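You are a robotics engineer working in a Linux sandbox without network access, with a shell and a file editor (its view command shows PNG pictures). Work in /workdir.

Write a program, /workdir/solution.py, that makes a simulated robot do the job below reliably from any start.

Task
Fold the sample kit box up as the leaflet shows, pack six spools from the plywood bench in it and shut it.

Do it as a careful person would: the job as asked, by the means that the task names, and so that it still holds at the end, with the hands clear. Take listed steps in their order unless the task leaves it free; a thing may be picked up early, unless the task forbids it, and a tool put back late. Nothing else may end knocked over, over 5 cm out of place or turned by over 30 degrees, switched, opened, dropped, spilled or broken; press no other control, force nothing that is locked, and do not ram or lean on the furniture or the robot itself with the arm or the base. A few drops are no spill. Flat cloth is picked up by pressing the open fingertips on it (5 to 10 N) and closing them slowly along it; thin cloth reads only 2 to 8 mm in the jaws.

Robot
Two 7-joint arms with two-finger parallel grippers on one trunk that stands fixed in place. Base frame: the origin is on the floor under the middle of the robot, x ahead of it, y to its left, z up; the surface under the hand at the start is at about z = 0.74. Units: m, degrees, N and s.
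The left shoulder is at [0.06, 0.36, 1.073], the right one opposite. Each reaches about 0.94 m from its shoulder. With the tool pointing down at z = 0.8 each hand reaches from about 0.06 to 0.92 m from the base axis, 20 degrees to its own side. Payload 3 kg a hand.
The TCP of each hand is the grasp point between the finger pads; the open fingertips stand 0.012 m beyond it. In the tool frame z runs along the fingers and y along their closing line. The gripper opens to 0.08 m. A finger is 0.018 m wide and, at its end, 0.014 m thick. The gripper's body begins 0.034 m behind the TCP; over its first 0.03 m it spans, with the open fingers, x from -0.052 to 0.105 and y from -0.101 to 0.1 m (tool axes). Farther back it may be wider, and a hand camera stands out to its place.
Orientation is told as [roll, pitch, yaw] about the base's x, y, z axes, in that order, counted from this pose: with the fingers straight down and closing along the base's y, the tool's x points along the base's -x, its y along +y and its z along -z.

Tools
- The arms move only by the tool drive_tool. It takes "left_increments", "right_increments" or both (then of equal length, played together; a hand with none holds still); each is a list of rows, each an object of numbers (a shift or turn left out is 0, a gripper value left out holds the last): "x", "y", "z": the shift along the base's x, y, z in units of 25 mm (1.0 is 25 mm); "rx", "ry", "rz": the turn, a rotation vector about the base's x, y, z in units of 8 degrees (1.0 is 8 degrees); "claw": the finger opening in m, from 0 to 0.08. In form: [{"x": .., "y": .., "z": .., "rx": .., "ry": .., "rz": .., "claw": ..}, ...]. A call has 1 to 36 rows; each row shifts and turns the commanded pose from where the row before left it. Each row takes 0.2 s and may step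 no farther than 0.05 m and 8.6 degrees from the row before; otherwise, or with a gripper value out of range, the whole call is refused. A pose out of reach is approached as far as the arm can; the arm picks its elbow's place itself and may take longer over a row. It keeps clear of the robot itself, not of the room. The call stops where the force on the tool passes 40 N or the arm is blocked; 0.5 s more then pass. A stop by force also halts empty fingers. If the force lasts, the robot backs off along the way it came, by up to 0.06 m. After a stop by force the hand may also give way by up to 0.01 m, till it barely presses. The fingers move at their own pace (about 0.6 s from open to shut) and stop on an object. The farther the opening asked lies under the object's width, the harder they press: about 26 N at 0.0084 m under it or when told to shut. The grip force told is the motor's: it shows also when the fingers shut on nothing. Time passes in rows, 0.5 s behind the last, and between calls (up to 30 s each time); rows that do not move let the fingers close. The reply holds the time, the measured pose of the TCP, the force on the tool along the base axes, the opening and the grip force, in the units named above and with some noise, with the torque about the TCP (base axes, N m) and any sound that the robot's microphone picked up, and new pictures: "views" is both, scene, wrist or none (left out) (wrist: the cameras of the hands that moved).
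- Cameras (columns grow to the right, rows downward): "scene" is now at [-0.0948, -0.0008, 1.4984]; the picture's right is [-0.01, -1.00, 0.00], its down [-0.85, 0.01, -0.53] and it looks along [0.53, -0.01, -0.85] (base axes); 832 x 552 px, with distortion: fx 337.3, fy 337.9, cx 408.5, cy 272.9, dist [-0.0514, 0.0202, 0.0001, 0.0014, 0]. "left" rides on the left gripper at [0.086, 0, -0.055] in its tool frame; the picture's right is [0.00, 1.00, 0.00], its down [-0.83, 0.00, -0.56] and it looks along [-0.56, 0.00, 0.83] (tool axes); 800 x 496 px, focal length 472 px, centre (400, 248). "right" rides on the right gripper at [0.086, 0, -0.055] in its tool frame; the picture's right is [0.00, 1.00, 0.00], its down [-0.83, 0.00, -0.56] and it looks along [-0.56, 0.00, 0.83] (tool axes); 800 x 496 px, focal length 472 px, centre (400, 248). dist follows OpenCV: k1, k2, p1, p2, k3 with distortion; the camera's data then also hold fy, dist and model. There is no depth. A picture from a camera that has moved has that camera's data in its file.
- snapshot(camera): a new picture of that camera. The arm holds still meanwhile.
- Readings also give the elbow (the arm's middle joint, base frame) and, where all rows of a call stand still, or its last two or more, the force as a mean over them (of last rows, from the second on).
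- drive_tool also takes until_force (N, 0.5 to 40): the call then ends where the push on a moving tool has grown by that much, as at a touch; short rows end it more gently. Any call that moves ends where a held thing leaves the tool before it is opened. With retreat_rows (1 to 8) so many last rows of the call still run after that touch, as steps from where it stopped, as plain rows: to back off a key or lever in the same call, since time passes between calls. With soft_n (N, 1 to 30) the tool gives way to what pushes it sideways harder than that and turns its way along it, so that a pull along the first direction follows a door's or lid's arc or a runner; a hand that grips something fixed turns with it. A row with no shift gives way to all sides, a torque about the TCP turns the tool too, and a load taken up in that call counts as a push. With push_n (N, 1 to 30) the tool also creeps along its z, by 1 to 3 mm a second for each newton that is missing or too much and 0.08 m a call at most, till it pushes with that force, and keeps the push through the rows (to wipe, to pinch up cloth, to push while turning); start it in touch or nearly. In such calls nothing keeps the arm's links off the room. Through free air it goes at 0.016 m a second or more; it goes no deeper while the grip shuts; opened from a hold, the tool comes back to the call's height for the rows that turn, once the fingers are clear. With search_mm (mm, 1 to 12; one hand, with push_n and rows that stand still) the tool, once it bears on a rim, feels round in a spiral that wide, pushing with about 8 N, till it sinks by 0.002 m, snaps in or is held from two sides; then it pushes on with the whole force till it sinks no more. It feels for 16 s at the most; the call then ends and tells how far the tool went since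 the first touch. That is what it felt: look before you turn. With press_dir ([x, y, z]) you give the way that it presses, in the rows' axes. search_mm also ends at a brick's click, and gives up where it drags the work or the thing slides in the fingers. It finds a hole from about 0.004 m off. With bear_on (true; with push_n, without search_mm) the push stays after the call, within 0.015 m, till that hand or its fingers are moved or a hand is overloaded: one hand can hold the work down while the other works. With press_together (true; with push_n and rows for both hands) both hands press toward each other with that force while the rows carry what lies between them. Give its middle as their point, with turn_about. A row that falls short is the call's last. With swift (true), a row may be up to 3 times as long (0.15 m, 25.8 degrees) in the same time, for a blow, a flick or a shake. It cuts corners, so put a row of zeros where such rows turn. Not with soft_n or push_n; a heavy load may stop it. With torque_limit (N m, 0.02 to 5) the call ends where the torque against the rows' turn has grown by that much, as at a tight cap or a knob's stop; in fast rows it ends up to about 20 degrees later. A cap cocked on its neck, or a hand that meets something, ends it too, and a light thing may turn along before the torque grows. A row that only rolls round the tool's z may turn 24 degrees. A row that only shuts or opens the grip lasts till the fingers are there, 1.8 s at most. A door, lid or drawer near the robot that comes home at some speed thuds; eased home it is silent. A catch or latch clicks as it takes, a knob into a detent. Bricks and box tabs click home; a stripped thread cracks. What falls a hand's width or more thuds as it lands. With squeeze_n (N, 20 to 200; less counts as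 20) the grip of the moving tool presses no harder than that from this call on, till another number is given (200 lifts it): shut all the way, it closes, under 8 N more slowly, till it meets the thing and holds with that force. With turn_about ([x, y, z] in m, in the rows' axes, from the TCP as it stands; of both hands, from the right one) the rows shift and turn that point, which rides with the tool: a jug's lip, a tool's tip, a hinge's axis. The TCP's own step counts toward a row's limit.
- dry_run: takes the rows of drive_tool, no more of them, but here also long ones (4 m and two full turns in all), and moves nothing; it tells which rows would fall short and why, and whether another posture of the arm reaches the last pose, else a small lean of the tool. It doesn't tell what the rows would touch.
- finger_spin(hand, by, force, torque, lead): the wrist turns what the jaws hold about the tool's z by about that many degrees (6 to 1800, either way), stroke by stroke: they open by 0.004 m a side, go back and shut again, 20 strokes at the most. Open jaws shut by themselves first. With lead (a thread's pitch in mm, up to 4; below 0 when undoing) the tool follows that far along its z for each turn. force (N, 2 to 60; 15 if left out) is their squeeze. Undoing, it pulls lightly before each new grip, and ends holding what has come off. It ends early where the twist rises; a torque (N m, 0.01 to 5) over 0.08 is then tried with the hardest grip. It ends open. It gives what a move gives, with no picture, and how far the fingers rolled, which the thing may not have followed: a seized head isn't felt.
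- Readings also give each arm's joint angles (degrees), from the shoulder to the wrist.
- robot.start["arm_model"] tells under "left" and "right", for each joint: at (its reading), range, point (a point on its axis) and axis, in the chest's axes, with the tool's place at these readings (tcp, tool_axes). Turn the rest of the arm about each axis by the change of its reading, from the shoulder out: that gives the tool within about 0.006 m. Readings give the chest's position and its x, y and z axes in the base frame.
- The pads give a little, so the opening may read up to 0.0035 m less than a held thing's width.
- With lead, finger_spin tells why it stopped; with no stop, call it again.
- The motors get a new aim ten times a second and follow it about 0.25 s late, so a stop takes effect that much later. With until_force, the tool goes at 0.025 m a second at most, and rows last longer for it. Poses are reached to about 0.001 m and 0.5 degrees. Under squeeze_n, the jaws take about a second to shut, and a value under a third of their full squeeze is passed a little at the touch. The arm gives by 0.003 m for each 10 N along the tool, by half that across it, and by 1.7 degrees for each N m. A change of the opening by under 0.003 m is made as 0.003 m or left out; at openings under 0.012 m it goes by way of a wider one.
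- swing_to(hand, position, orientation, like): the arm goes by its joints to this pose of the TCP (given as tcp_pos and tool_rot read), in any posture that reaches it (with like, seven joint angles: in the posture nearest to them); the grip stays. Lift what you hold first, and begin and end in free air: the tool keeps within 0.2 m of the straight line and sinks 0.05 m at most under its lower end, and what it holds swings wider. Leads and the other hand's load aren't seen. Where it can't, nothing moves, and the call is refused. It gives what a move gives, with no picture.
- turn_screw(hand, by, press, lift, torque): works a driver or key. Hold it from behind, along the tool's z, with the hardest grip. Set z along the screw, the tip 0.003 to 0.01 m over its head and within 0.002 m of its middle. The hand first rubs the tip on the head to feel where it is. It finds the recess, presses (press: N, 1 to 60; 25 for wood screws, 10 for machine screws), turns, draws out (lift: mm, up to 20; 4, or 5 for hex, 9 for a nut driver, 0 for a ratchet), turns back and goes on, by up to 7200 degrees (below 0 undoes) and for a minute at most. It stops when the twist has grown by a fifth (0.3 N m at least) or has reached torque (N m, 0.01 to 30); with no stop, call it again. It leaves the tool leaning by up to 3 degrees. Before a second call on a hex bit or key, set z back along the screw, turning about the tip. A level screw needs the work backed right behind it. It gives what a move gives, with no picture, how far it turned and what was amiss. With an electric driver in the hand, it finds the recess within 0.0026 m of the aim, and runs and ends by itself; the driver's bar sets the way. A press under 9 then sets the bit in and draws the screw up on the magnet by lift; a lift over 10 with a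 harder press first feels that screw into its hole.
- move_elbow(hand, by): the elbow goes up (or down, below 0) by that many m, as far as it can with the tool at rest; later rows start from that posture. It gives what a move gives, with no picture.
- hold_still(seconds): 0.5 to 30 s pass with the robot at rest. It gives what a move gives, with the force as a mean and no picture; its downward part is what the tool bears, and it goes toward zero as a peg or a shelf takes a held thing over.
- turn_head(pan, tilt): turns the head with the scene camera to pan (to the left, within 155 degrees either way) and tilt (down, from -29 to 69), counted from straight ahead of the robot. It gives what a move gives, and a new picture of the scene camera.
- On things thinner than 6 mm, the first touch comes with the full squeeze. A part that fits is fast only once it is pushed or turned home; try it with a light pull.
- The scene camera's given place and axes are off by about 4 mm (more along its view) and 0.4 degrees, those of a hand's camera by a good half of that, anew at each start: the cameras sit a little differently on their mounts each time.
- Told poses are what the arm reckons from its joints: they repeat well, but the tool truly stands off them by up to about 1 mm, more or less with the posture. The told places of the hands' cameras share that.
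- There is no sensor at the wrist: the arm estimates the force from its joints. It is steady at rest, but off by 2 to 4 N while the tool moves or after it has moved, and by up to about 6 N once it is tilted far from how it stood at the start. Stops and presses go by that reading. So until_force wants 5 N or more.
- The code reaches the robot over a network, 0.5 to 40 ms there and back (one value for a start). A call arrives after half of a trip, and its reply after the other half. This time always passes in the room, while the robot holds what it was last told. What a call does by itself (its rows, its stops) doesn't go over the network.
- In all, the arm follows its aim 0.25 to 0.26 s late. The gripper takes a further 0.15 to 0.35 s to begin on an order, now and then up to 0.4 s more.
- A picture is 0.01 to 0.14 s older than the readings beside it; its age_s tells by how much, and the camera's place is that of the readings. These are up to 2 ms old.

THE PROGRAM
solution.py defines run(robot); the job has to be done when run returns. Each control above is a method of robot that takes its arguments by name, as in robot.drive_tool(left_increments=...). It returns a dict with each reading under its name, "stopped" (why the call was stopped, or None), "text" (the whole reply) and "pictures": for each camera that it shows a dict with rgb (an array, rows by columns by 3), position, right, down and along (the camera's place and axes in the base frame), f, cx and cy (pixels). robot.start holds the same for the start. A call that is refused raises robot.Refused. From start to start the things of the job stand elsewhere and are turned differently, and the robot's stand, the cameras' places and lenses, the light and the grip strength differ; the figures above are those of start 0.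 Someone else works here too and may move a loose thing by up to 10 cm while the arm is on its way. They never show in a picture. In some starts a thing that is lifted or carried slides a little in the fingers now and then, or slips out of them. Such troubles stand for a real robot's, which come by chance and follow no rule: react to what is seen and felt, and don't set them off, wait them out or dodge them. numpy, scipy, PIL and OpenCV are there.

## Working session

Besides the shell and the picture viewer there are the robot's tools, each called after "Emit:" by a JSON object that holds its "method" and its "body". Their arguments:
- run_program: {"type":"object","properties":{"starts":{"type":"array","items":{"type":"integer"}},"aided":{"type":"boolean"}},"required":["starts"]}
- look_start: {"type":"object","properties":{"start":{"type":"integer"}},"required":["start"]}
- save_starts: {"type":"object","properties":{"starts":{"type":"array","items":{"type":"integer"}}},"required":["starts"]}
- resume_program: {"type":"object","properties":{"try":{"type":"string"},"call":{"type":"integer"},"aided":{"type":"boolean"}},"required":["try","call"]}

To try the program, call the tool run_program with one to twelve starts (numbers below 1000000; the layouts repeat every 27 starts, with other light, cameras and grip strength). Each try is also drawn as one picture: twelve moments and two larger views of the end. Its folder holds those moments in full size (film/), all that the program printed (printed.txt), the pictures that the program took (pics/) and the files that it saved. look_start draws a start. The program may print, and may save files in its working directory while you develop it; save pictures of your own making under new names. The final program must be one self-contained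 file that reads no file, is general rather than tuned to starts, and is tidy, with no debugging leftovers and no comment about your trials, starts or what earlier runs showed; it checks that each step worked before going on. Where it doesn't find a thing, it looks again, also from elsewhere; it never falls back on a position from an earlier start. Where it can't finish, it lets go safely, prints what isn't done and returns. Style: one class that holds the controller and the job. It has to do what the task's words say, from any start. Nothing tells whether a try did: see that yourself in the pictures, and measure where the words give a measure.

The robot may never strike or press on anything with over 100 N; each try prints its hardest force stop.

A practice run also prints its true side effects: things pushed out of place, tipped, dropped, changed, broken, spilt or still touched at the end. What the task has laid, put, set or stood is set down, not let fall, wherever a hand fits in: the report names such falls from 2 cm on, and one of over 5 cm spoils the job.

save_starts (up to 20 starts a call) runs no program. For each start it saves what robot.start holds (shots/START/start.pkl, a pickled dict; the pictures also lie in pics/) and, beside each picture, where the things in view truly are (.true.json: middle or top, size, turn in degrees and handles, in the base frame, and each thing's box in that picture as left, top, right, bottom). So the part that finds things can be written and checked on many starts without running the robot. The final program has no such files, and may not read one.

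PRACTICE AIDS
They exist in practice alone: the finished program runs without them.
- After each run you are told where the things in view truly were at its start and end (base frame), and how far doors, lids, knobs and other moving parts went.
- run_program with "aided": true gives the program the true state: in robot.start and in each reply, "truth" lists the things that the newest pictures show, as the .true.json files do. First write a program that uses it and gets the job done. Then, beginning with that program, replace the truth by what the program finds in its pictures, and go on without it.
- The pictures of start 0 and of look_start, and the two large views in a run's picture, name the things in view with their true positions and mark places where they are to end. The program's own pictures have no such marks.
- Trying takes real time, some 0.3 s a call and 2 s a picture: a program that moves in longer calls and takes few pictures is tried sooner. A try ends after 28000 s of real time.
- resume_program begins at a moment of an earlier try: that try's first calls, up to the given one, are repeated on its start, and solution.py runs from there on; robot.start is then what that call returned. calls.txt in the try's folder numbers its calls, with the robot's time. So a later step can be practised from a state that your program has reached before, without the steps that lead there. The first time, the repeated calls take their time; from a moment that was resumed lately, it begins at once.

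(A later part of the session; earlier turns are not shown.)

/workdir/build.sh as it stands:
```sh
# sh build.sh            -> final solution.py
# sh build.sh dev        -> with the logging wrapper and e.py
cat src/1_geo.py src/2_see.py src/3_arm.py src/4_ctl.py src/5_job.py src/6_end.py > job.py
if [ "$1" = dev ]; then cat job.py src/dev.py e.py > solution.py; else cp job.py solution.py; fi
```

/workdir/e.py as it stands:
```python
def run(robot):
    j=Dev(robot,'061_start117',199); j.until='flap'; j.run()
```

```bash
cd /workdir; cat src/6_end.py; cat src/dev.py
```

```text
    def shut_lid(self, hand):
        """Pushes the lid over with one finger while the other tucks the flap in behind the front.

        The other hand holds the box down by a corner, and then backs its back wall.
        """
        s, holder = SIGN[hand], OTHER[hand]

        def at(rear, claw, pitch):
            u, z = rear - unit(pitch) * claw / 2
            return Pose((u, -s * 20, z), turn(Y, -pitch) @ across(hand, 0), claw)

        def pushing(slope):
            if slope <= 90:
                rear = lid_point(slope, 0, 133, -HALF) - (0, np.interp(slope, (50, 70), (7, 14)))
            else:
                rear = lid_point(90, slope - 90, np.interp(slope, (90, 150), (119, 115)), -HALF)
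            return at(rear, 70, np.interp(slope, (120, 157), (0, 4)))

        def tucking(slope, flap, along, u=0, z=0):
            front = (lid_point(90, slope - 90, 133) + along * unit(slope + flap)
                     + HALF * unit(slope + flap - 90))
            below = (lid_point(90, slope - 90, 0, -HALF) - front) @ unit(slope - 90)
            pitch = np.degrees(np.arcsin(below / 48)) + slope - 180
            return at(front + 48 * unit(pitch) + (u, z), 48, pitch)

        def on_lid(z, claw=80, pitch=0):
            return at(np.array([-17, z]), claw, pitch)

        def backing(u, out=66, z=37):
            return Pose((u, -s * out, z), fork(holder, 62, -12), 0)

        corner = Pose((-76, -s * 86, 52.5), fork(holder, 58), 0)
        slope = np.clip(self.angle("back wall") + self.angle("lid"), 25, 80)
        start = shifted(pushing(slope), u=25)
        self.go({hand: [Pose((130, s * 110, 265), start.axes, 70), shifted(start, z=90)],
                 holder: [shifted(corner, z=50)]}, step=45)
        self.look_before_touching()
        self.go({hand: [start], holder: [shifted(corner, z=6), shifted(corner, step=2),
                                         shifted(corner, z=-7, step=2)]})
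        self.go({hand: [pushing(angle) for angle in (*np.linspace(slope, 90, 7), *range(97, 154, 7),
                                                     157)]}, step=12)
        self.go({holder: [shifted(corner, z=1, step=3), shifted(corner, v=-s * 54, z=21),
                          backing(0, 160, 70), backing(105, 140, 55), backing(105)]}, jolts=True)
        self.go({holder: [backing(87)]}, step=4)
        self.go({hand: [tucking(157, 55, 27), tucking(157, 55, 27), tucking(157, 65, 27),
                        tucking(157, 75, 27, 1)]}, step=3)
        self.go({hand: [tucking(157, 85, 26, 2), tucking(158, 95, 25, 3, -1),
                        tucking(159, 108, 24, 4, -2)],
                 holder: [backing(86), backing(85), backing(84)]}, step=3)
        tucked = tucking(168, 105, 19, 4, -2)
        self.go({hand: [tucking(162, 108, 23, 4, -2), tucking(165, 107, 21, 4, -2), tucked]},
                step=3)
        self.go({hand: [shifted(tucked, u=-8)], holder: [backing(87)]}, step=3)
        self.go({hand: [on_lid(59, 56, 9), on_lid(56, 64, 6), on_lid(53, 72, 3), on_lid(51)]},
                step=5)
        self.go({hand: [on_lid(42)]}, step=3)
        self.wait(8)
        self.go({holder: [backing(102), backing(105, 150, 70)]})
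        self.go({hand: [on_lid(60)._replace(step=5), on_lid(110)]})

    # ------------------------------------------------------------ the spools

    def obstacles(self, without):
        """Points on the box and on the spools but one, in the box frame."""
        rim = SPOOL_RADIUS * np.c_[unit(np.arange(0, 360, 12)).T, np.zeros(30)]
        points = [edge_points(self.box, shrink) for shrink in (1, 0.8, 0.6, 0.4, 0.2)]
        points += [top + rim for top in self.spools if top is not without]
        return self.in_box(np.concatenate(points))

    def ways_to_move(self, top, goal):
        """Hands, and how to hold them to take a spool and to set it down, that leave them room."""
        points, start = self.obstacles(top), self.in_box(top)

        def roomy(spool, headings, lean, claw, enough, least):
            rooms = {heading: hand_room(Pose(spool - GRIP_DEPTH * Z, pitched(heading, lean), claw),
                                        points) for heading in headings}
            wanted = np.clip(max(rooms.values()) - 1, least, enough)
            return [heading for heading in rooms if rooms[heading] >= wanted]

        ways = []
        for hand, lean in product(sorted(HANDS, key=lambda h: -SIGN[h] * start[1]), (0, 14, -14)):
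            easy = -45 * SIGN[hand]
            takes = roomy(start, range(-180, 180, 15), lean, 58, 4, 1)
            puts = roomy(goal, (-135, -45, 45, 135), lean, 49, 0.5, -2) if takes else []
            for put in sorted(puts, key=lambda heading: abs(heading - easy))[:3]:
                take = min(takes, key=lambda heading: abs(heading - put) + abs(heading - easy) / 2)
                ways.append((hand, top, goal, take, put, lean))
        return ways

    def out_of_the_way(self, hand):
        s = SIGN[hand]
        return Pose(self.in_box(self.parks[hand] + 70 * s * Y - TIP * Z), upright(-45 * s))

    def move_spool(self, hand, top, goal, take, put, lean):
        """Takes a spool by its upper flange and sets it down with its top at goal (box frame)."""
        grip = Pose(self.in_box(top) - GRIP_DEPTH * Z, pitched(take, lean), 58)
        place = Pose(goal - GRIP_DEPTH * Z, pitched(put, lean))
        aside = self.out_of_the_way(OTHER[hand])
        under_lid = [Pose((-23, goal[1], 125), place.axes)] if abs(goal[1]) < 94 else []
        if self.is_packed(top):
            self.go({hand: under_lid, OTHER[hand]: [aside]}, step=45)
        self.go({hand: [shifted(grip, z=90)], OTHER[hand]: [aside]}, step=45)
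        offset = self.spool_offset(hand, top)
        self.require(norm(offset) < 10, "the spool is not where it was")
        grip = shifted(grip, *offset)
        self.go({hand: [shifted(grip, z=27)]})
        self.go({hand: [grip]}, step=5, until_force=8)
        self.require(self.here(hand).tip[2] < grip.tip[2] + 3, "a finger met something")
        self.go({hand: [grip._replace(claw=0)]})
        self.require(38 < self.opening(hand) < 47, "the spool is not in the grip")
        self.carrying = True
        landed = self.carry(hand, grip._replace(claw=None), place)
        self.carrying = False
        rest = self.here(hand)._replace(claw=49)
        away = [shifted(rest, z=30, step=10), shifted(rest, z=95)] + (under_lid if landed else [])
        self.go({hand: [shifted(rest, z=0.5)] * 3 + away})
        self.require(landed, "the spool could not be brought to its place")

    def spool_offset(self, hand, top):
        """How far from top the hand's camera sees a spool, in the box frame; 15 mm if none."""
        if self.script is not None:
            return np.zeros(3)
        seen = spools_in(self.photograph([hand])[0], top, (60, 60), 1, self.carrying)
        return min([place - top for _, place in seen] + [15 * X], key=norm) @ turn(Z, self.box[3])

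    def carry(self, hand, grip, place):
        """Brings the held spool to its place, round the lid, or else back; tells which it did."""
        height = CARRY_HEIGHT + SPOOL_HEIGHT - GRIP_DEPTH
        u, v, _ = grip.tip
        way = [Pose((u, v, height), grip.axes)]
        over = [Pose((*place.tip[:2], height), place.axes)]
        if abs(place.tip[1]) < 94 < abs(v):
            side = np.sign(v)
            if u > 40:
                way += [Pose((u, side * max(abs(v), 205), height), grip.axes),
                        Pose((40, side * 205, height), grip.axes)]
            way.append(Pose((-23, side * 135, height), place.axes))
            over.insert(0, Pose((-23, place.tip[1], height), place.axes))
        try:
            self.go({hand: way}, step=25)
            tcp, axes = self.measured(hand)
            slid = norm(self.spool_offset(hand, tcp + TIP * axes[:, 2] + GRIP_DEPTH * Z))
            over = [shifted(pose, z=max(slid - 2, 0)) for pose in way[-1:] + over]
            self.go({hand: over}, step=25)
            if self.lower_spool(hand, place):
                return True
            self.go({hand: over[::-1]}, step=25)
        except Stopped as trouble:
            print(f"While carrying a spool: {trouble}")
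        self.require(self.opening(hand) > 38, "the spool has slipped out of the grip")
        gone = norm(self.here(hand).tip[:2] - (u, v)) + 3
        back = [pose for pose in way[::-1] if norm(np.subtract(pose.tip[:2], (u, v))) < gone]
        self.go({hand: back}, step=25)
        self.lower_spool(hand, grip)
        return False

    def lower_spool(self, hand, place):
        """Lowers the spool until it bears on something; tells whether that is as low as meant."""
        self.require(self.opening(hand) > 38, "the spool has slipped out of the grip")
        self.go({hand: [shifted(place, z=-2)]}, step=5, until_force=6)
        return self.here(hand).tip[2] < place.tip[2] + 17

    def free_edge(self, hand):
        """The u at which the fingers have most room beside this side, and the spools in the way."""
        def in_way(u):
            return [top for top in self.spools
                    if norm(np.maximum(abs(self.in_box(top)[:2] - (u, 158 * SIGN[hand]))
                                       - (11, 21), 0)) < SPOOL_RADIUS + 4]

        best = min((0, 12, -12, 24, -24, 36, -36), key=lambda u: len(in_way(u)))
        return best, in_way(best)

    def move_aside(self, top):
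        """Stands a spool on a free spot of the bench a little farther from the box."""
        u, v, z = self.in_box(top)
        others = [self.in_box(other) for other in self.spools if other is not top]
        spots = [np.array([u + ahead, np.sign(v) * out, z])
                 for out in range(220, 301, 20) for ahead in range(-80, 81, 20)
                 if -60 < (turn(Z, self.box[3]) @ (u + ahead, np.sign(v) * out, 0))[0] < 180]
        self.require(spots, "there is no free spot for a spool")
        goal = max(spots, key=lambda spot: min([75] + [norm(spot - other) for other in others])
                   - 0.1 * norm(spot - (u, v, z)))
        self.perform(self.move_spool, self.ways_to_move(top, goal))

    def is_settled(self, top):
        return norm(np.subtract(PLACES, self.in_box(top)[:2])).min() < 6

    def pack_one(self, attempt):
        """Brings the spool that is nearest to a free place there; a stray one in the box first."""
        def is_free(place, top):
            return all(norm(self.in_box(other)[:2] - place) > 43
                       for other in self.spools if other is not top)

        loose = [top for top in self.spools if not self.is_settled(top)]
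        pairs = sorted(((top, np.array([*place, SPOOL_HEIGHT + 2 * HALF]))
                        for top, place in product(loose, PLACES) if is_free(place, top)),
                       key=lambda pair: (not self.is_packed(pair[0]),
                                         norm(self.in_box(pair[0]) - pair[1]) - abs(pair[1][1])))
        ways = (self.ways_to_move(*pair) for pair in pairs)
        choices = list(islice(filter(None, ways), 1 + attempt))
        if choices:
            self.fetched = choices[-1][0][1]
            self.perform(self.move_spool, choices[-1])
            return
        self.require(attempt, "no spool was seen that a hand has room to take")
        _, v, _ = self.in_box(loose[0] if loose else self.fetched)
        by = -np.sign(v) * (np.clip(170 - abs(v), 20, 110) if loose else 70)
        self.perform(self.shift_box, [(hand, by) for hand in HANDS])

    def shift_box(self, hand, by):
        """Slides the box sideways by its front wall, to uncover a spool that is under the lid."""
        wall = Pose((-68.3, 0, 32), across(hand, 10), 24)
        aside = self.out_of_the_way(OTHER[hand])
        self.go({hand: [shifted(wall, z=60)], OTHER[hand]: [aside]}, step=45)
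        self.look_before_touching()
        self.go({hand: [shifted(wall, z=20)]})
        self.go({hand: [wall]}, step=5, until_force=8)
        self.go({hand: [wall._replace(claw=0)]})
        self.require(6 < self.opening(hand) < 13, "the front wall is not in the grip")
        moved = shifted(wall, v=by)
        self.go({hand: [moved._replace(claw=0, step=5)] + [moved] * 4 + [shifted(moved, z=60)]})
        if self.script is None:
            self.box[:3] += turn(Z, self.box[3]) @ (0, by, 0)

    # ------------------------------------------------------------ the order of the job

    def see_to(self, name, done, work, hoped, tries=4):
        """Works at a step until the pictures show it done. hoped guesses the angles it leaves."""
        self.shunned = {hand: [] for hand in HANDS}
        for attempt in range(tries):
            if done():
                return
            try:
                work(attempt)
            except (Stopped, self.robot.Refused) as trouble:
                print(f"{name}: {trouble}")
                self.back_off()
            self.look_around(hoped)
        if not done():
            raise Failed(name)

    def face_box(self, outward, hoped):
        """Turns both hands' cameras toward the box from the parks, or from beside them."""
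        self.go({hand: [Pose(self.in_box(self.parks[hand] + outward * SIGN[hand] * Y - TIP * Z),
                             across(hand, 8), 80)] for hand in HANDS}, step=45)
        self.look(hoped)

    def look_around(self, hoped):
        """Looks at the box and the spools, from other places too if they are not all seen."""
        for outward in (0, 70, -50):
            try:
                self.perform(self.face_box, [(outward, hoped)])
                self.find_spools()
                if len(self.spools) >= 6 or self.angle("lid") > 30:
                    break
            except (Stopped, self.robot.Refused) as trouble:
                print(f"While looking: {trouble}")
        self.set_parks()

    def past(self, angle, *creases):
        return all(self.angle(crease) >= angle for crease in creases)

    def hands_by_heading(self):
        """Both hands, the one toward which the box's front is turned first."""
        return sorted(HANDS, key=lambda hand: SIGN[hand] * self.box[3])

    def see_to_side(self, hand):
        side, ears = f"{hand} side", [f"{hand} back ear", f"{hand} front ear"]

        def work(attempt):
            u, in_way = self.free_edge(hand)
            if in_way:
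                self.move_aside(in_way[0])
            else:
                self.perform(self.fold_side, [(hand, u, attempt)])

        self.see_to(f"clearing the {side}", lambda: not self.free_edge(hand)[1], work, {})
        self.see_to(f"folding the {side}", lambda: self.past(82, side), work,
                    {side: 87, **dict.fromkeys(ears, -13)})

    def see_to_ears(self, hand):
        ears = {end: f"{hand} {end} ear" for end in ("back", "front")}

        def work(attempt):
            ends = [end for end in ears if not self.past(78, ears[end])]
            self.perform(self.fold_ears, [(hand, ends, hold_at, lean, attempt)
                                          for hold_at in ("lid", "front") for lean in (0, 10, 15)])

        self.see_to(f"folding the {hand} ears", lambda: self.past(78, *ears.values()), work,
                    dict.fromkeys(ears.values(), 86))

    def see_to_front(self):
        def work(attempt):
            self.perform(self.roll_front, [(hand, attempt) for hand in self.hands_by_heading()])

        self.see_to("rolling the front in", lambda: self.clicks >= 2 and self.past(80, FRONT[0]),
                    work, dict.fromkeys(FRONT, 90))

    def see_to_lid(self):
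        """Raises the back wall, then folds a wing, the flap and the other wing."""
        first, second = self.hands_by_heading()

        def raised():
            return self.past(32, "back wall")

        def raise_back(_):
            self.perform(self.raise_back, [(second,), (first,)])

        def fold(part, enough, hoped, step, variants):
            self.see_to(f"folding the lid's {part}", lambda: self.past(enough, part),
                        lambda n: self.perform(step, variants(n)) if raised() else raise_back(n),
                        {**OPEN_LID, part: hoped})

        self.see_to("raising the back wall", raised, raise_back, OPEN_LID)
        fold(f"{first} wing", 80, 88, self.fold_wing, lambda n: product([first], SLANTS, [n]))
        fold("flap", 48, 60, self.fold_flap, lambda _: [(first, second)])
        fold(f"{second} wing", 80, 88, self.fold_wing, lambda n: product([second], SLANTS, [n]))

    def see_to_spools(self):
        for count in range(1, len(PLACES) + 1):
            self.see_to(f"packing spool {count}",
                        lambda: sum(map(self.is_settled, self.spools)) >= count,
                        self.pack_one, OPEN_LID, tries=8)

    def see_to_shutting(self):
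        def work(_):
            self.perform(self.shut_lid, [(hand,) for hand in self.hands_by_heading()])

        self.see_to("shutting the lid", lambda: self.angle("back wall") + self.angle("lid") > 174,
                    work, {"back wall": 88, "lid": 94, "flap": 85})

    def run(self):
        """The whole job, in the leaflet's order."""
        try:
            self.find_blank()
            self.find_spools()
            for hand in HANDS:
                self.see_to_side(hand)
            for hand in HANDS:
                self.see_to_ears(hand)
            self.see_to_front()
            self.see_to_lid()
            self.see_to_spools()
            self.see_to_shutting()
            print("The box is folded, packed and shut.")
        except (Failed, Stopped, self.robot.Refused) as trouble:
            self.back_off()
            print(f"Not done: {trouble}, and all that follows it.")


def run(robot):
    BoxPacker(robot).run()


# ================================================================ DEV ONLY
import pickle as _pk, os as _os, time as _time
np.set_printoptions(suppress=True, linewidth=220, precision=1)
cv2.setNumThreads(1)
import builtins as _b
_F=None
def print(*a):
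    global _F
    if _F is None: _F=open('log.txt','w')
    _b.print(*a,file=_F,flush=True); t=' '.join(map(str,a))
    if not t.startswith((' ','==')) and not t[0].isdigit(): _b.print(t.split('(the readings')[0][:150])
def _ab(n): return {'lid':'LID','flap':'FLAP','wall top':'TOP','inner wall':'IN','front wall':'FW','back wall':'BW','floor':'hd'}.get(n,''.join(w[0] for w in n.split()))
class _Log:
    def __init__(s, r, n0=0):
        s._r=r; s.start=dict(r.start); s.Refused=r.Refused; s.n=n0; s.job=None; s.truth={}; s.spools=[]; s.t=r.start.get('t',0); s.L=[]
    def __getattr__(s, name):
        def f(**k):
            s.n+=1
            try: d=getattr(s._r,name)(**k)
            except s.Refused as e:
                print('   REFUSED',name,str(e)[:200]); raise
            s.t=d.get('t',s.t); j=s.job
            s.L.append((s.n,name,k,{a:b for a,b in d.items() if a!='pictures'}))
            if name=='snapshot':
                T=d.get('truth') or []
                if isinstance(T,dict): T=T.get('things',[])
                if k['camera']=='scene': s.truth={}; s.spools=[x for x in T if x['name']=='spool']
                s.truth.update({x['name']:x for x in T})
                return d
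            out='%3d t%.0f %s'%(s.n,s.t,{'drive_tool':'','hold_still':'wait'}.get(name,name)); old=j.reading; j.reading=d
            for h in HANDS:
                F=j.force(h)
                if h+'_increments' in k or k.get('hand')==h:
                    p,R=j.measured(h); out+=' %s%s F%s o%.1f'%(h[0].upper(),j.in_box(p+TIP*R[:,2]),np.round(F).astype(int),j.opening(h))
                elif norm(F)>7: out+=' (%s F%s)'%(h[0],np.round(F).astype(int))
            if name=='swing_to': out+=' miss%.0f'%abs(j.joints(k['hand'])-k['like']).max()
            extra=[l for l in d['text'].split('\n') if l and not l.startswith(('t:','left_','right_','chest','head','left joints','right joints','stops so far','stopped in'))]
            j.reading=old
            if name=='swing_to' and not d['stopped'] and abs(np.array(d[k['hand']+'_joint angles'])-k['like']).max()<6 and not extra: return d
            print(out,*extra,'STOP '+str(d['stopped']) if d['stopped'] else '')
            return d
        return f
class Dev(BoxPacker):
    KEEP=('aims','mounts','box','spools','parks','leaflet','clicks','rack','fetched')
    until=None
    def __init__(s, robot, run=None, call=0, hoped=None):
        r=_Log(robot,call); r.job=s
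        if run:
            k=max(k for k in [int(f[6:-4]) for f in _os.listdir('/workdir/runs/'+run) if f.startswith('state_')] if k<=call)
            st=_pk.load(open('/workdir/runs/%s/state_%d.pkl'%(run,k),'rb')); r.start={**st['start'],**r.start}
        BoxPacker.__init__(s,r); s.resumed=bool(run)
        if run: s.__dict__.update({a:v for a,v in st.items() if a!='start' and (a!='aims' or k==call)})
        s.hoped=hoped
    def save(s):
        _pk.dump({**{k:getattr(s,k) for k in s.KEEP},'start':{k:v for k,v in s.robot.start.items() if k!='pictures'}},open('state_%d.pkl'%s.robot.n,'wb'))
        _pk.dump(s.robot.L,open('log.pkl','wb'))
    def find_blank(s):
        if not s.resumed: BoxPacker.find_blank(s)
        elif s.hoped: s.look_around(s.hoped)
        else: s.views=s.photograph()
    def see_to(s,name,done,*a,**k):
        if not done():
            if s.until and s.until in name: s.save(); raise Failed('dev stop before '+name)
            print('== %s (call %d, t%.0f)'%(name,s.robot.n,s.robot.t)); s.save()
        BoxPacker.see_to(s,name,done,*a,**k)
    def plan(s,paths):
        m,p=BoxPacker.plan(s,paths); s.merits.append(int(m)); return m,p
    def perform(s,step,variants):
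        s.merits=[]; real=step
        def logged(*a):
            if s.script is None and (real.__name__!='face_box' or s.merits[0]<12): print('  %s%s merits%s'%(real.__name__,[x if not isinstance(x,np.ndarray) else x.round().tolist() for x in a],s.merits))
            return real(*a)
        BoxPacker.perform(s,logged,variants)
    def fit_box(s,views,guesses,creases=(),calibrate=False):
        global refine
        keep=refine; got=[]
        def spy(*a): got.append(keep(*a)); return got[-1]
        refine=spy
        try: ok=BoxPacker.fit_box(s,views,guesses,creases,calibrate)
        finally: refine=keep
        n_=len(got); got=[max(got,key=lambda f:(2*f[3]-f[2]).sum())]
        T=s.robot.truth; b=T.get('sample kit box'); e,m=got[0][2:]
        out='  fit@%d %s %d/%d %s'%(s.robot.n,('ok' if ok else 'BAD')+'*'*(n_-1),m.sum(),e.sum(),got[0][0][:4])
        if b: out+=' err%s t%s'%(got[0][0][[0,1,3]]-(b['centre'][0]*1000,b['centre'][1]*1000,b['yaw']+90),b['tilt'])
        for i,n in enumerate(NAMES[1:],1):
            x=T.get('sample kit box '+n.replace('wing','lid wing').replace('flap','lid flap')); v=got[0][0][3+i] if n in creases else s.box[3+i]
            if n in creases or (x and abs(x['now']-v)>4): out+=' %s%s=%.0f(%s)'%('' if n in creases else '!',_ab(n),v,'%.0f'%x['now'] if x else '?')+('[%d/%d]'%(m[i],e[i]) if n in creases else '')
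        print(out); return ok
    def find_spools(s):
        BoxPacker.find_spools(s); T=s.robot.spools
        if T:
            P=np.array([x['centre'][:2] for x in T])*1000; err=[norm(P-x[:2]).min() for x in s.spools]
            if len(s.spools)!=6 or max(err)>3 or any(x['tilt']>3 for x in T): print('  spools %d err%s true %d tilts %s'%(len(s.spools),np.array(err),len(T),[x['tilt'] for x in T]))
        elif len(s.spools)!=6: print('  spools %d'%len(s.spools))
    def run(s):
        try: BoxPacker.run(s)
        finally: s.save(); print('end call %d t%.0f cpu%.0f'%(s.robot.n,s.robot.t,_time.process_time()))
```

```bash
cd /workdir; printf 'def run(robot):\n    Dev(robot).run()\n' > e.py; sh build.sh; python3 -m py_compile solution.py && wc -l solution.py; grep -n "Dev\|pickle\|open(" solution.py; python3 -m pyflakes solution.py 2>/dev/null
```

```text
1774 solution.py
```

Emit:
{"method": "run_program", "body": {"starts": [26,216,217,218,219,220,221,222,223,224,225,226], "aided": false}}

```text
start 26: the program ran to its end; ended at 789 s after 432 calls; force stops 0; side effects: none; picture: runs/063_start26/film.png
truly, at the start (base frame, m): sample kit box middle [0.496, 0.044, 0.741], turned -104.0 degrees; spool middle [0.63, -0.19, 0.752], turned 55.0 degrees; sample kit box inside top [0.498, 0.043, 0.743], turned -104.0 degrees; spool middle [0.515, 0.224, 0.752], turned -46.0 degrees; spool middle [0.38, 0.235, 0.752], turned -85.0 degrees; spool middle [0.494, 0.337, 0.752], turned -84.0 degrees; spool middle [0.394, -0.225, 0.752], turned -6.0 degrees; spool middle [0.552, -0.287, 0.752], turned 41.0 degrees; sample kit box left side middle [0.524, 0.156, 0.741], turned to 0.0 degrees (shut 90.0, open 0.0); sample kit box left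 front ear middle [0.432, 0.179, 0.741], turned to -0.0 degrees (shut 90.0, open 0.0); sample kit box left back ear middle [0.614, 0.133, 0.741], turned to 0.0 degrees (shut 90.0, open 0.0); sample kit box front wall middle [0.406, 0.066, 0.741], turned to -0.0 degrees (shut 90.0, open 0.0); sample kit box wall top middle [0.381, 0.073, 0.741], turned to -0.0 degrees (shut 90.0, open 0.0); sample kit box inner wall middle [0.358, 0.078, 0.741], turned to 0.0 degrees (shut 90.0, open 0.0); sample kit box back wall middle [0.587, 0.021, 0.741], turned to -0.0 degrees (shut 90.0, open 0.0); sample kit box left lid wing middle [0.7, 0.102, 0.741], turned to 0.0 degrees (shut 90.0, open 0.0)
truly, at the end (base frame, m): sample kit box middle [0.491, 0.041, 0.741], turned -100.0 degrees; sample kit box inside top [0.493, 0.041, 0.743], turned -100.0 degrees; sample kit box left side middle [0.508, 0.134, 0.763], turned to 89.4 degrees (shut 90.0, open 0.0); sample kit box left lid wing middle [0.511, 0.127, 0.766], turned to 94.0 degrees (shut 90.0, open 0.0); sample kit box right side middle [0.474, -0.052, 0.763], turned to 89.4 degrees (shut 90.0, open 0.0); sample kit box right lid wing middle [0.48, -0.046, 0.766], turned to 96.2 degrees (shut 90.0, open 0.0); sample kit box wall top middle [0.424, 0.053, 0.785], turned to 80.8 degrees (shut 90.0, open 0.0); sample kit box lid middle [0.498, 0.04, 0.782], turned to 94.1 degrees (shut 90.0, open 0.0); sample kit box inner wall middle [0.428, 0.052, 0.764], turned to 98.1 degrees (shut 90.0, open 0.0); sample kit box lid flap middle [0.432, 0.052, 0.762], turned to 85.7 degrees (shut 90.0, open 0.0); sample kit box front wall middle [0.421, 0.054, 0.763], turned to 89.4 degrees (shut 90.0, open 0.0); sample kit box back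 wall middle [0.562, 0.028, 0.763], turned to 88.1 degrees (shut 90.0, open 0.0)
truly, parts that move: sample kit box left side turns from 90 (shut) to 0 (open) degrees: 0 at the start, 0 to 146.4 on the way, 89.4 at the end; sample kit box left front ear turns from 90 (shut) to 0 (open) degrees: -0 at the start, -27.9 to 149.9 on the way, 89.5 at the end; sample kit box left back ear turns from 90 (shut) to 0 (open) degrees: 0 at the start, -12.9 to 149.2 on the way, 89.4 at the end; sample kit box front wall turns from 90 (shut) to 0 (open) degrees: -0 at the start, -0 to 91 on the way, 89.4 at the end; sample kit box wall top turns from 90 (shut) to 0 (open) degrees: -0 at the start, -0 to 84.2 on the way, 80.8 at the end; sample kit box inner wall turns from 90 (shut) to 0 (open) degrees: 0 at the start, -0.2 to 111.5 on the way, 98.1 at the end; sample kit box back wall turns from 90 (shut) to 0 (open) degrees: -0 at the start, -1.6 to 90.6 on the way, 88.1 at the end; sample kit box left lid wing turns from 90 (shut) to 0 (open) degrees: 0 at the start, 0 to 164.2 on the way, 94 at the end
The box is folded, packed and shut.

start 216: the program ran to its end; ended at 821 s after 444 calls; force stops 4, the hardest at 40 N; side effects: none; picture: runs/063_start216/film.png
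truly, at the start (base frame, m): sample kit box middle [0.395, -0.022, 0.741], turned -84.0 degrees; spool middle [0.489, 0.175, 0.752], turned -54.0 degrees; sample kit box inside top [0.397, -0.022, 0.743], turned -84.0 degrees; spool middle [0.514, -0.206, 0.752], turned 40.0 degrees; spool middle [0.347, -0.218, 0.752], turned -11.0 degrees; spool middle [0.319, 0.225, 0.752], turned -96.0 degrees; spool middle [0.241, 0.185, 0.752], turned -72.0 degrees; spool middle [0.353, -0.297, 0.752], turned 38.0 degrees; sample kit box left lid wing middle [0.568, 0.102, 0.741], turned to 0.0 degrees (shut 90.0, open 0.0); sample kit box left back ear middle [0.476, 0.102, 0.741], turned to 0.0 degrees (shut 90.0, open 0.0); sample kit box lid middle [0.576, -0.004, 0.741], turned to 0.0 degrees (shut 90.0, open 0.0); sample kit box left side middle [0.383, 0.093, 0.741], turned to 0.0 degrees (shut 90.0, open 0.0); sample kit box back wall middle [0.488, -0.013, 0.741], turned to -0.0 degrees (shut 90.0, open 0.0); sample kit box lid flap middle [0.659, 0.005, 0.741], turned to 0.0 degrees (shut 90.0, open 0.0); box leaflet middle [0.785, -0.007, 0.873], turned -90.0 degrees; sample kit box left front ear middle [0.289, 0.083, 0.741], turned to -0.0 degrees (shut 90.0, open 0.0)
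truly, at the end (base frame, m): sample kit box middle [0.394, -0.029, 0.741], turned -80.0 degrees; sample kit box inside top [0.396, -0.028, 0.743], turned -80.0 degrees; sample kit box right side middle [0.411, -0.121, 0.763], turned to 89.6 degrees (shut 90.0, open 0.0); sample kit box right lid wing middle [0.414, -0.114, 0.765], turned to 95.8 degrees (shut 90.0, open 0.0); sample kit box left back ear middle [0.449, 0.052, 0.763], turned to 89.4 degrees (shut 90.0, open 0.0); sample kit box left lid wing middle [0.383, 0.059, 0.765], turned to 93.4 degrees (shut 90.0, open 0.0); sample kit box left side middle [0.377, 0.064, 0.763], turned to 90.0 degrees (shut 90.0, open 0.0); sample kit box back wall middle [0.465, -0.016, 0.763], turned to 87.3 degrees (shut 90.0, open 0.0); sample kit box lid middle [0.401, -0.027, 0.781], turned to 95.3 degrees (shut 90.0, open 0.0); sample kit box wall top middle [0.326, -0.041, 0.784], turned to 92.0 degrees (shut 90.0, open 0.0); sample kit box lid flap middle [0.335, -0.039, 0.761], turned to 84.2 degrees (shut 90.0, open 0.0); sample kit box inner wall middle [0.33, -0.04, 0.763], turned to 87.0 degrees (shut 90.0, open 0.0); sample kit box front wall middle [0.323, -0.042, 0.763], turned to 89.3 degrees (shut 90.0, open 0.0); box leaflet middle [0.785, -0.007, 0.873], turned -90.0 degrees
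truly, parts that move: sample kit box left lid wing turns from 90 (shut) to 0 (open) degrees: 0 at the start, -0.1 to 161.1 on the way, 93.4 at the end; sample kit box left back ear turns from 90 (shut) to 0 (open) degrees: 0 at the start, -32.9 to 149.5 on the way, 89.4 at the end; sample kit box lid turns from 90 (shut) to 0 (open) degrees: 0 at the start, -2.2 to 95.3 on the way, 95.3 at the end; sample kit box left side turns from 90 (shut) to 0 (open) degrees: 0 at the start, 0 to 147.7 on the way, 90 at the end; sample kit box back wall turns from 90 (shut) to 0 (open) degrees: -0 at the start, -2.5 to 90.6 on the way, 87.3 at the end; sample kit box lid flap turns from 90 (shut) to 0 (open) degrees: 0 at the start, 0 to 114.1 on the way, 84.2 at the end; sample kit box left front ear turns from 90 (shut) to 0 (open) degrees: -0 at the start, -32.9 to 95.2 on the way, 89.5 at the end; sample kit box right back ear turns from 90 (shut) to 0 (open) degrees: 0 at the start, -43.7 to 149.6 on the way, 89.3 at the end
The box is folded, packed and shut.

start 217: the program ran to its end; ended at 775 s after 436 calls; force stops 1, the hardest at 40 N; side effects: none; picture: runs/063_start217/film.png
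truly, at the start (base frame, m): sample kit box middle [0.498, 0.046, 0.741], turned -83.0 degrees; spool middle [0.398, 0.243, 0.752], turned -67.0 degrees; sample kit box inside top [0.499, 0.047, 0.743], turned -83.0 degrees; spool middle [0.402, -0.183, 0.752], turned 2.0 degrees; spool middle [0.659, 0.255, 0.752], turned -61.0 degrees; spool middle [0.699, -0.166, 0.752], turned 63.0 degrees; spool middle [0.486, -0.29, 0.752], turned -14.0 degrees; spool middle [0.577, 0.323, 0.752], turned -65.0 degrees; sample kit box left back ear middle [0.576, 0.172, 0.741], turned to 0.0 degrees (shut 90.0, open 0.0); sample kit box left lid wing middle [0.668, 0.173, 0.741], turned to 0.0 degrees (shut 90.0, open 0.0); sample kit box left side middle [0.484, 0.161, 0.741], turned to 0.0 degrees (shut 90.0, open 0.0); sample kit box right side middle [0.511, -0.069, 0.741], turned to 0.0 degrees (shut 90.0, open 0.0); sample kit box right back ear middle [0.603, -0.057, 0.741], turned to 0.0 degrees (shut 90.0, open 0.0); sample kit box right front ear middle [0.416, -0.08, 0.741], turned to -0.0 degrees (shut 90.0, open 0.0); sample kit box back wall middle [0.59, 0.057, 0.741], turned to -0.0 degrees (shut 90.0, open 0.0); sample kit box lid middle [0.678, 0.068, 0.741], turned to -0.0 degrees (shut 90.0, open 0.0)
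truly, at the end (base frame, m): sample kit box middle [0.503, 0.052, 0.741], turned -84.0 degrees; sample kit box inside top [0.505, 0.052, 0.743], turned -84.0 degrees; sample kit box right side middle [0.514, -0.041, 0.763], turned to 89.6 degrees (shut 90.0, open 0.0); sample kit box left side middle [0.493, 0.146, 0.763], turned to 89.6 degrees (shut 90.0, open 0.0); sample kit box right lid wing middle [0.518, -0.036, 0.766], turned to 92.9 degrees (shut 90.0, open 0.0); sample kit box left lid wing middle [0.499, 0.14, 0.766], turned to 95.8 degrees (shut 90.0, open 0.0); sample kit box wall top middle [0.435, 0.045, 0.785], turned to 85.6 degrees (shut 90.0, open 0.0); sample kit box lid middle [0.51, 0.053, 0.782], turned to 95.1 degrees (shut 90.0, open 0.0); sample kit box inner wall middle [0.439, 0.045, 0.764], turned to 93.4 degrees (shut 90.0, open 0.0); sample kit box lid flap middle [0.444, 0.045, 0.762], turned to 84.5 degrees (shut 90.0, open 0.0); sample kit box front wall middle [0.432, 0.044, 0.763], turned to 89.3 degrees (shut 90.0, open 0.0); sample kit box back wall middle [0.576, 0.06, 0.763], turned to 87.3 degrees (shut 90.0, open 0.0)
truly, parts that move: sample kit box left back ear turns from 90 (shut) to 0 (open) degrees: 0 at the start, -12.7 to 150.2 on the way, 89.3 at the end; sample kit box left lid wing turns from 90 (shut) to 0 (open) degrees: 0 at the start, 0 to 164 on the way, 95.8 at the end; sample kit box left side turns from 90 (shut) to 0 (open) degrees: 0 at the start, 0 to 146.5 on the way, 89.6 at the end; sample kit box right side turns from 90 (shut) to 0 (open) degrees: 0 at the start, 0 to 146.5 on the way, 89.6 at the end; sample kit box right back ear turns from 90 (shut) to 0 (open) degrees: 0 at the start, -12.8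 to 149.6 on the way, 89.3 at the end; sample kit box right front ear turns from 90 (shut) to 0 (open) degrees: -0 at the start, -27.9 to 149.9 on the way, 89.5 at the end; sample kit box back wall turns from 90 (shut) to 0 (open) degrees: -0 at the start, -0.5 to 90.6 on the way, 87.3 at the end; sample kit box lid turns from 90 (shut) to 0 (open) degrees: -0 at the start, -0.2 to 95.1 on the way, 95.1 at the end
The box is folded, packed and shut.

start 218: the program ran to its end; ended at 782 s after 424 calls; force stops 0; side effects: none; picture: runs/063_start218/film.png
truly, at the start (base frame, m): sample kit box middle [0.486, -0.128, 0.741], turned -74.0 degrees; spool middle [0.405, 0.046, 0.752], turned -55.0 degrees; sample kit box inside top [0.488, -0.128, 0.743], turned -74.0 degrees; spool middle [0.599, -0.39, 0.752], turned 5.0 degrees; spool middle [0.465, -0.332, 0.752], turned 2.0 degrees; spool middle [0.395, -0.403, 0.752], turned -10.0 degrees; spool middle [0.484, 0.163, 0.752], turned -40.0 degrees; spool middle [0.57, 0.106, 0.752], turned -58.0 degrees; sample kit box left back ear middle [0.543, 0.008, 0.741], turned to 0.0 degrees (shut 90.0, open 0.0); sample kit box left lid wing middle [0.633, 0.025, 0.741], turned to 0.0 degrees (shut 90.0, open 0.0); sample kit box left side middle [0.454, -0.017, 0.741], turned to 0.0 degrees (shut 90.0, open 0.0); sample kit box back wall middle [0.576, -0.102, 0.741], turned to -0.0 degrees (shut 90.0, open 0.0); sample kit box lid middle [0.66, -0.078, 0.741], turned to -0.0 degrees (shut 90.0, open 0.0); sample kit box right front ear middle [0.427, -0.266, 0.741], turned to -0.0 degrees (shut 90.0, open 0.0); sample kit box right side middle [0.519, -0.239, 0.741], turned to 0.0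 degrees (shut 90.0, open 0.0); sample kit box lid flap middle [0.741, -0.054, 0.741], turned to 0.0 degrees (shut 90.0, open 0.0)
truly, at the end (base frame, m): sample kit box middle [0.488, -0.14, 0.741], turned -73.0 degrees; sample kit box inside top [0.49, -0.139, 0.743], turned -73.0 degrees; sample kit box right side middle [0.516, -0.23, 0.763], turned to 89.6 degrees (shut 90.0, open 0.0); sample kit box left lid wing middle [0.467, -0.053, 0.765], turned to 92.0 degrees (shut 90.0, open 0.0); sample kit box left side middle [0.461, -0.05, 0.763], turned to 89.6 degrees (shut 90.0, open 0.0); sample kit box right lid wing middle [0.519, -0.223, 0.765], turned to 94.1 degrees (shut 90.0, open 0.0); sample kit box left back ear middle [0.533, -0.053, 0.763], turned to 89.3 degrees (shut 90.0, open 0.0); sample kit box right front ear middle [0.443, -0.224, 0.763], turned to 89.5 degrees (shut 90.0, open 0.0); sample kit box wall top middle [0.423, -0.16, 0.785], turned to 88.8 degrees (shut 90.0, open 0.0); sample kit box lid middle [0.495, -0.138, 0.781], turned to 95.1 degrees (shut 90.0, open 0.0); sample kit box inner wall middle [0.427, -0.159, 0.764], turned to 90.3 degrees (shut 90.0, open 0.0); sample kit box front wall middle [0.42, -0.161, 0.763], turned to 89.3 degrees (shut 90.0, open 0.0); sample kit box back wall middle [0.558, -0.118, 0.763], turned to 87.5 degrees (shut 90.0, open 0.0); sample kit box lid flap middle [0.431, -0.157, 0.761], turned to 84.5 degrees (shut 90.0, open 0.0)
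truly, parts that move: sample kit box left back ear turns from 90 (shut) to 0 (open) degrees: 0 at the start, -12.1 to 149.7 on the way, 89.3 at the end; sample kit box left lid wing turns from 90 (shut) to 0 (open) degrees: 0 at the start, -0.2 to 166.5 on the way, 92 at the end; sample kit box left side turns from 90 (shut) to 0 (open) degrees: 0 at the start, 0 to 145.8 on the way, 89.6 at the end; sample kit box back wall turns from 90 (shut) to 0 (open) degrees: -0 at the start, -0.1 to 90.6 on the way, 87.5 at the end; sample kit box lid turns from 90 (shut) to 0 (open) degrees: -0 at the start, -0.4 to 95.1 on the way, 95.1 at the end; sample kit box right front ear turns from 90 (shut) to 0 (open) degrees: -0 at the start, -31.2 to 150 on the way, 89.5 at the end; sample kit box right side turns from 90 (shut) to 0 (open) degrees: 0 at the start, 0 to 147.3 on the way, 89.6 at the end; sample kit box lid flap turns from 90 (shut) to 0 (open) degrees: 0 at the start, 0 to 112.9 on the way, 84.5 at the end
The box is folded, packed and shut.

start 219: the program ran to its end; ended at 816 s after 461 calls; force stops 0; side effects: none; picture: runs/063_start219/film.png
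truly, at the start (base frame, m): sample kit box middle [0.493, 0.03, 0.741], turned -88.0 degrees; spool middle [0.438, 0.31, 0.752], turned -47.0 degrees; sample kit box inside top [0.495, 0.03, 0.743], turned -88.0 degrees; spool middle [0.433, -0.166, 0.752], turned 22.0 degrees; spool middle [0.597, -0.162, 0.752], turned 8.0 degrees; spool middle [0.33, 0.235, 0.752], turned -87.0 degrees; spool middle [0.337, -0.141, 0.752], turned -29.0 degrees; spool middle [0.519, 0.374, 0.752], turned -91.0 degrees; sample kit box right back ear middle [0.589, -0.083, 0.741], turned to 0.0 degrees (shut 90.0, open 0.0); sample kit box right side middle [0.496, -0.086, 0.741], turned to 0.0 degrees (shut 90.0, open 0.0); sample kit box right lid wing middle [0.68, -0.071, 0.741], turned to 0.0 degrees (shut 90.0, open 0.0); sample kit box left back ear middle [0.583, 0.147, 0.741], turned to 0.0 degrees (shut 90.0, open 0.0); sample kit box left side middle [0.49, 0.145, 0.741], turned to 0.0 degrees (shut 90.0, open 0.0); sample kit box left lid wing middle [0.674, 0.14, 0.741], turned to 0.0 degrees (shut 90.0, open 0.0); sample kit box back wall middle [0.587, 0.032, 0.741], turned to -0.0 degrees (shut 90.0, open 0.0); sample kit box right front ear middle [0.401, -0.088, 0.741], turned to -0.0 degrees (shut 90.0, open 0.0)
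truly, at the end (base frame, m): sample kit box middle [0.493, 0.033, 0.741], turned -87.0 degrees; sample kit box inside top [0.495, 0.033, 0.743], turned -87.0 degrees; sample kit box right side middle [0.498, -0.061, 0.763], turned to 89.6 degrees (shut 90.0, open 0.0); sample kit box left side middle [0.488, 0.127, 0.763], turned to 90.0 degrees (shut 90.0, open 0.0); sample kit box right lid wing middle [0.503, -0.054, 0.766], turned to 95.4 degrees (shut 90.0, open 0.0); sample kit box left lid wing middle [0.494, 0.122, 0.766], turned to 94.3 degrees (shut 90.0, open 0.0); sample kit box lid middle [0.5, 0.034, 0.782], turned to 95.0 degrees (shut 90.0, open 0.0); sample kit box wall top middle [0.425, 0.03, 0.785], turned to 90.5 degrees (shut 90.0, open 0.0); sample kit box inner wall middle [0.429, 0.03, 0.763], turned to 88.5 degrees (shut 90.0, open 0.0); sample kit box lid flap middle [0.433, 0.03, 0.762], turned to 84.5 degrees (shut 90.0, open 0.0); sample kit box front wall middle [0.421, 0.029, 0.763], turned to 89.3 degrees (shut 90.0, open 0.0); sample kit box back wall middle [0.566, 0.037, 0.763], turned to 87.2 degrees (shut 90.0, open 0.0)
truly, parts that move: sample kit box right back ear turns from 90 (shut) to 0 (open) degrees: 0 at the start, -16.6 to 149 on the way, 89.3 at the end; sample kit box right side turns from 90 (shut) to 0 (open) degrees: 0 at the start, 0 to 148.3 on the way, 89.6 at the end; sample kit box right lid wing turns from 90 (shut) to 0 (open) degrees: 0 at the start, 0 to 163.3 on the way, 95.4 at the end; sample kit box left back ear turns from 90 (shut) to 0 (open) degrees: 0 at the start, -12.9 to 150.2 on the way, 89.4 at the end; sample kit box left side turns from 90 (shut) to 0 (open) degrees: 0 at the start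, 0 to 146.5 on the way, 90 at the end; sample kit box left lid wing turns from 90 (shut) to 0 (open) degrees: 0 at the start, -0.2 to 163.5 on the way, 94.3 at the end; sample kit box back wall turns from 90 (shut) to 0 (open) degrees: -0 at the start, -0.4 to 90.6 on the way, 87.2 at the end; sample kit box right front ear turns from 90 (shut) to 0 (open) degrees: -0 at the start, -35.5 to 149.7 on the way, 89.5 at the end
While carrying a spool: stopped in row 5 (right hand): the held thing left the tool; the commanded pose is now the measured one
packing spool 5: the spool has slipped out of the grip
The box is folded, packed and shut.

start 220: the program ran to its end; ended at 873 s after 473 calls; force stops 3, the hardest at 40 N; side effects: none; picture: runs/063_start220/film.png
truly, at the start (base frame, m): sample kit box middle [0.399, -0.04, 0.741], turned -86.0 degrees; spool middle [0.512, 0.244, 0.752], turned -30.0 degrees; sample kit box inside top [0.401, -0.04, 0.743], turned -86.0 degrees; spool middle [0.46, 0.159, 0.752], turned -42.0 degrees; spool middle [0.263, -0.266, 0.752], turned -1.0 degrees; spool middle [0.289, 0.189, 0.752], turned -67.0 degrees; spool middle [0.325, -0.345, 0.752], turned -8.0 degrees; spool middle [0.396, -0.277, 0.752], turned 7.0 degrees; sample kit box left back ear middle [0.484, 0.082, 0.741], turned to 0.0 degrees (shut 90.0, open 0.0); sample kit box left lid wing middle [0.576, 0.078, 0.741], turned to 0.0 degrees (shut 90.0, open 0.0); sample kit box left side middle [0.392, 0.076, 0.741], turned to 0.0 degrees (shut 90.0, open 0.0); sample kit box back wall middle [0.492, -0.034, 0.741], turned to -0.0 degrees (shut 90.0, open 0.0); sample kit box lid middle [0.58, -0.028, 0.741], turned to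 0.0 degrees (shut 90.0, open 0.0); sample kit box lid flap middle [0.664, -0.022, 0.741], turned to 0.0 degrees (shut 90.0, open 0.0); sample kit box left front ear middle [0.297, 0.069, 0.741], turned to -0.0 degrees (shut 90.0, open 0.0); box leaflet middle [0.782, -0.044, 0.873], turned -90.0 degrees
truly, at the end (base frame, m): sample kit box middle [0.396, -0.042, 0.741], turned -84.0 degrees; sample kit box inside top [0.397, -0.042, 0.743], turned -84.0 degrees; sample kit box right side middle [0.406, -0.136, 0.763], turned to 89.6 degrees (shut 90.0, open 0.0); sample kit box right lid wing middle [0.41, -0.129, 0.765], turned to 96.0 degrees (shut 90.0, open 0.0); sample kit box left back ear middle [0.456, 0.034, 0.763], turned to 89.3 degrees (shut 90.0, open 0.0); sample kit box left lid wing middle [0.391, 0.047, 0.765], turned to 91.4 degrees (shut 90.0, open 0.0); sample kit box left side middle [0.385, 0.051, 0.763], turned to 89.6 degrees (shut 90.0, open 0.0); sample kit box lid middle [0.403, -0.042, 0.782], turned to 95.2 degrees (shut 90.0, open 0.0); sample kit box back wall middle [0.468, -0.035, 0.763], turned to 87.2 degrees (shut 90.0, open 0.0); sample kit box wall top middle [0.327, -0.05, 0.785], turned to 87.2 degrees (shut 90.0, open 0.0); sample kit box inner wall middle [0.331, -0.049, 0.764], turned to 91.8 degrees (shut 90.0, open 0.0); sample kit box lid flap middle [0.336, -0.049, 0.762], turned to 84.3 degrees (shut 90.0, open 0.0); sample kit box front wall middle [0.324, -0.05, 0.763], turned to 89.3 degrees (shut 90.0, open 0.0); box leaflet middle [0.788, -0.043, 0.873], turned -89.0 degrees
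truly, parts that move: sample kit box left back ear turns from 90 (shut) to 0 (open) degrees: 0 at the start, -29.4 to 149.9 on the way, 89.3 at the end; sample kit box left lid wing turns from 90 (shut) to 0 (open) degrees: 0 at the start, -0.2 to 169.5 on the way, 91.4 at the end; sample kit box left side turns from 90 (shut) to 0 (open) degrees: 0 at the start, 0 to 146.9 on the way, 89.6 at the end; sample kit box back wall turns from 90 (shut) to 0 (open) degrees: -0 at the start, -1.9 to 90.6 on the way, 87.2 at the end; sample kit box lid turns from 90 (shut) to 0 (open) degrees: 0 at the start, -1.8 to 95.2 on the way, 95.2 at the end; sample kit box lid flap turns from 90 (shut) to 0 (open) degrees: 0 at the start, 0 to 116.9 on the way, 84.3 at the end; sample kit box left front ear turns from 90 (shut) to 0 (open) degrees: -0 at the start, -29.4 to 150 on the way, 89.5 at the end; sample kit box right back ear turns from 90 (shut) to 0 (open) degrees: 0 at the start, -41.2 to 149.3 on the way, 89.3 at the end
While carrying a spool: stopped in row 4 (left hand): the held thing left the tool; the commanded pose is now the measured one
packing spool 1: the spool has slipped out of the grip
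packing spool 4: a pose was out of reach
packing spool 6: the spool is not in the grip
The box is folded, packed and shut.

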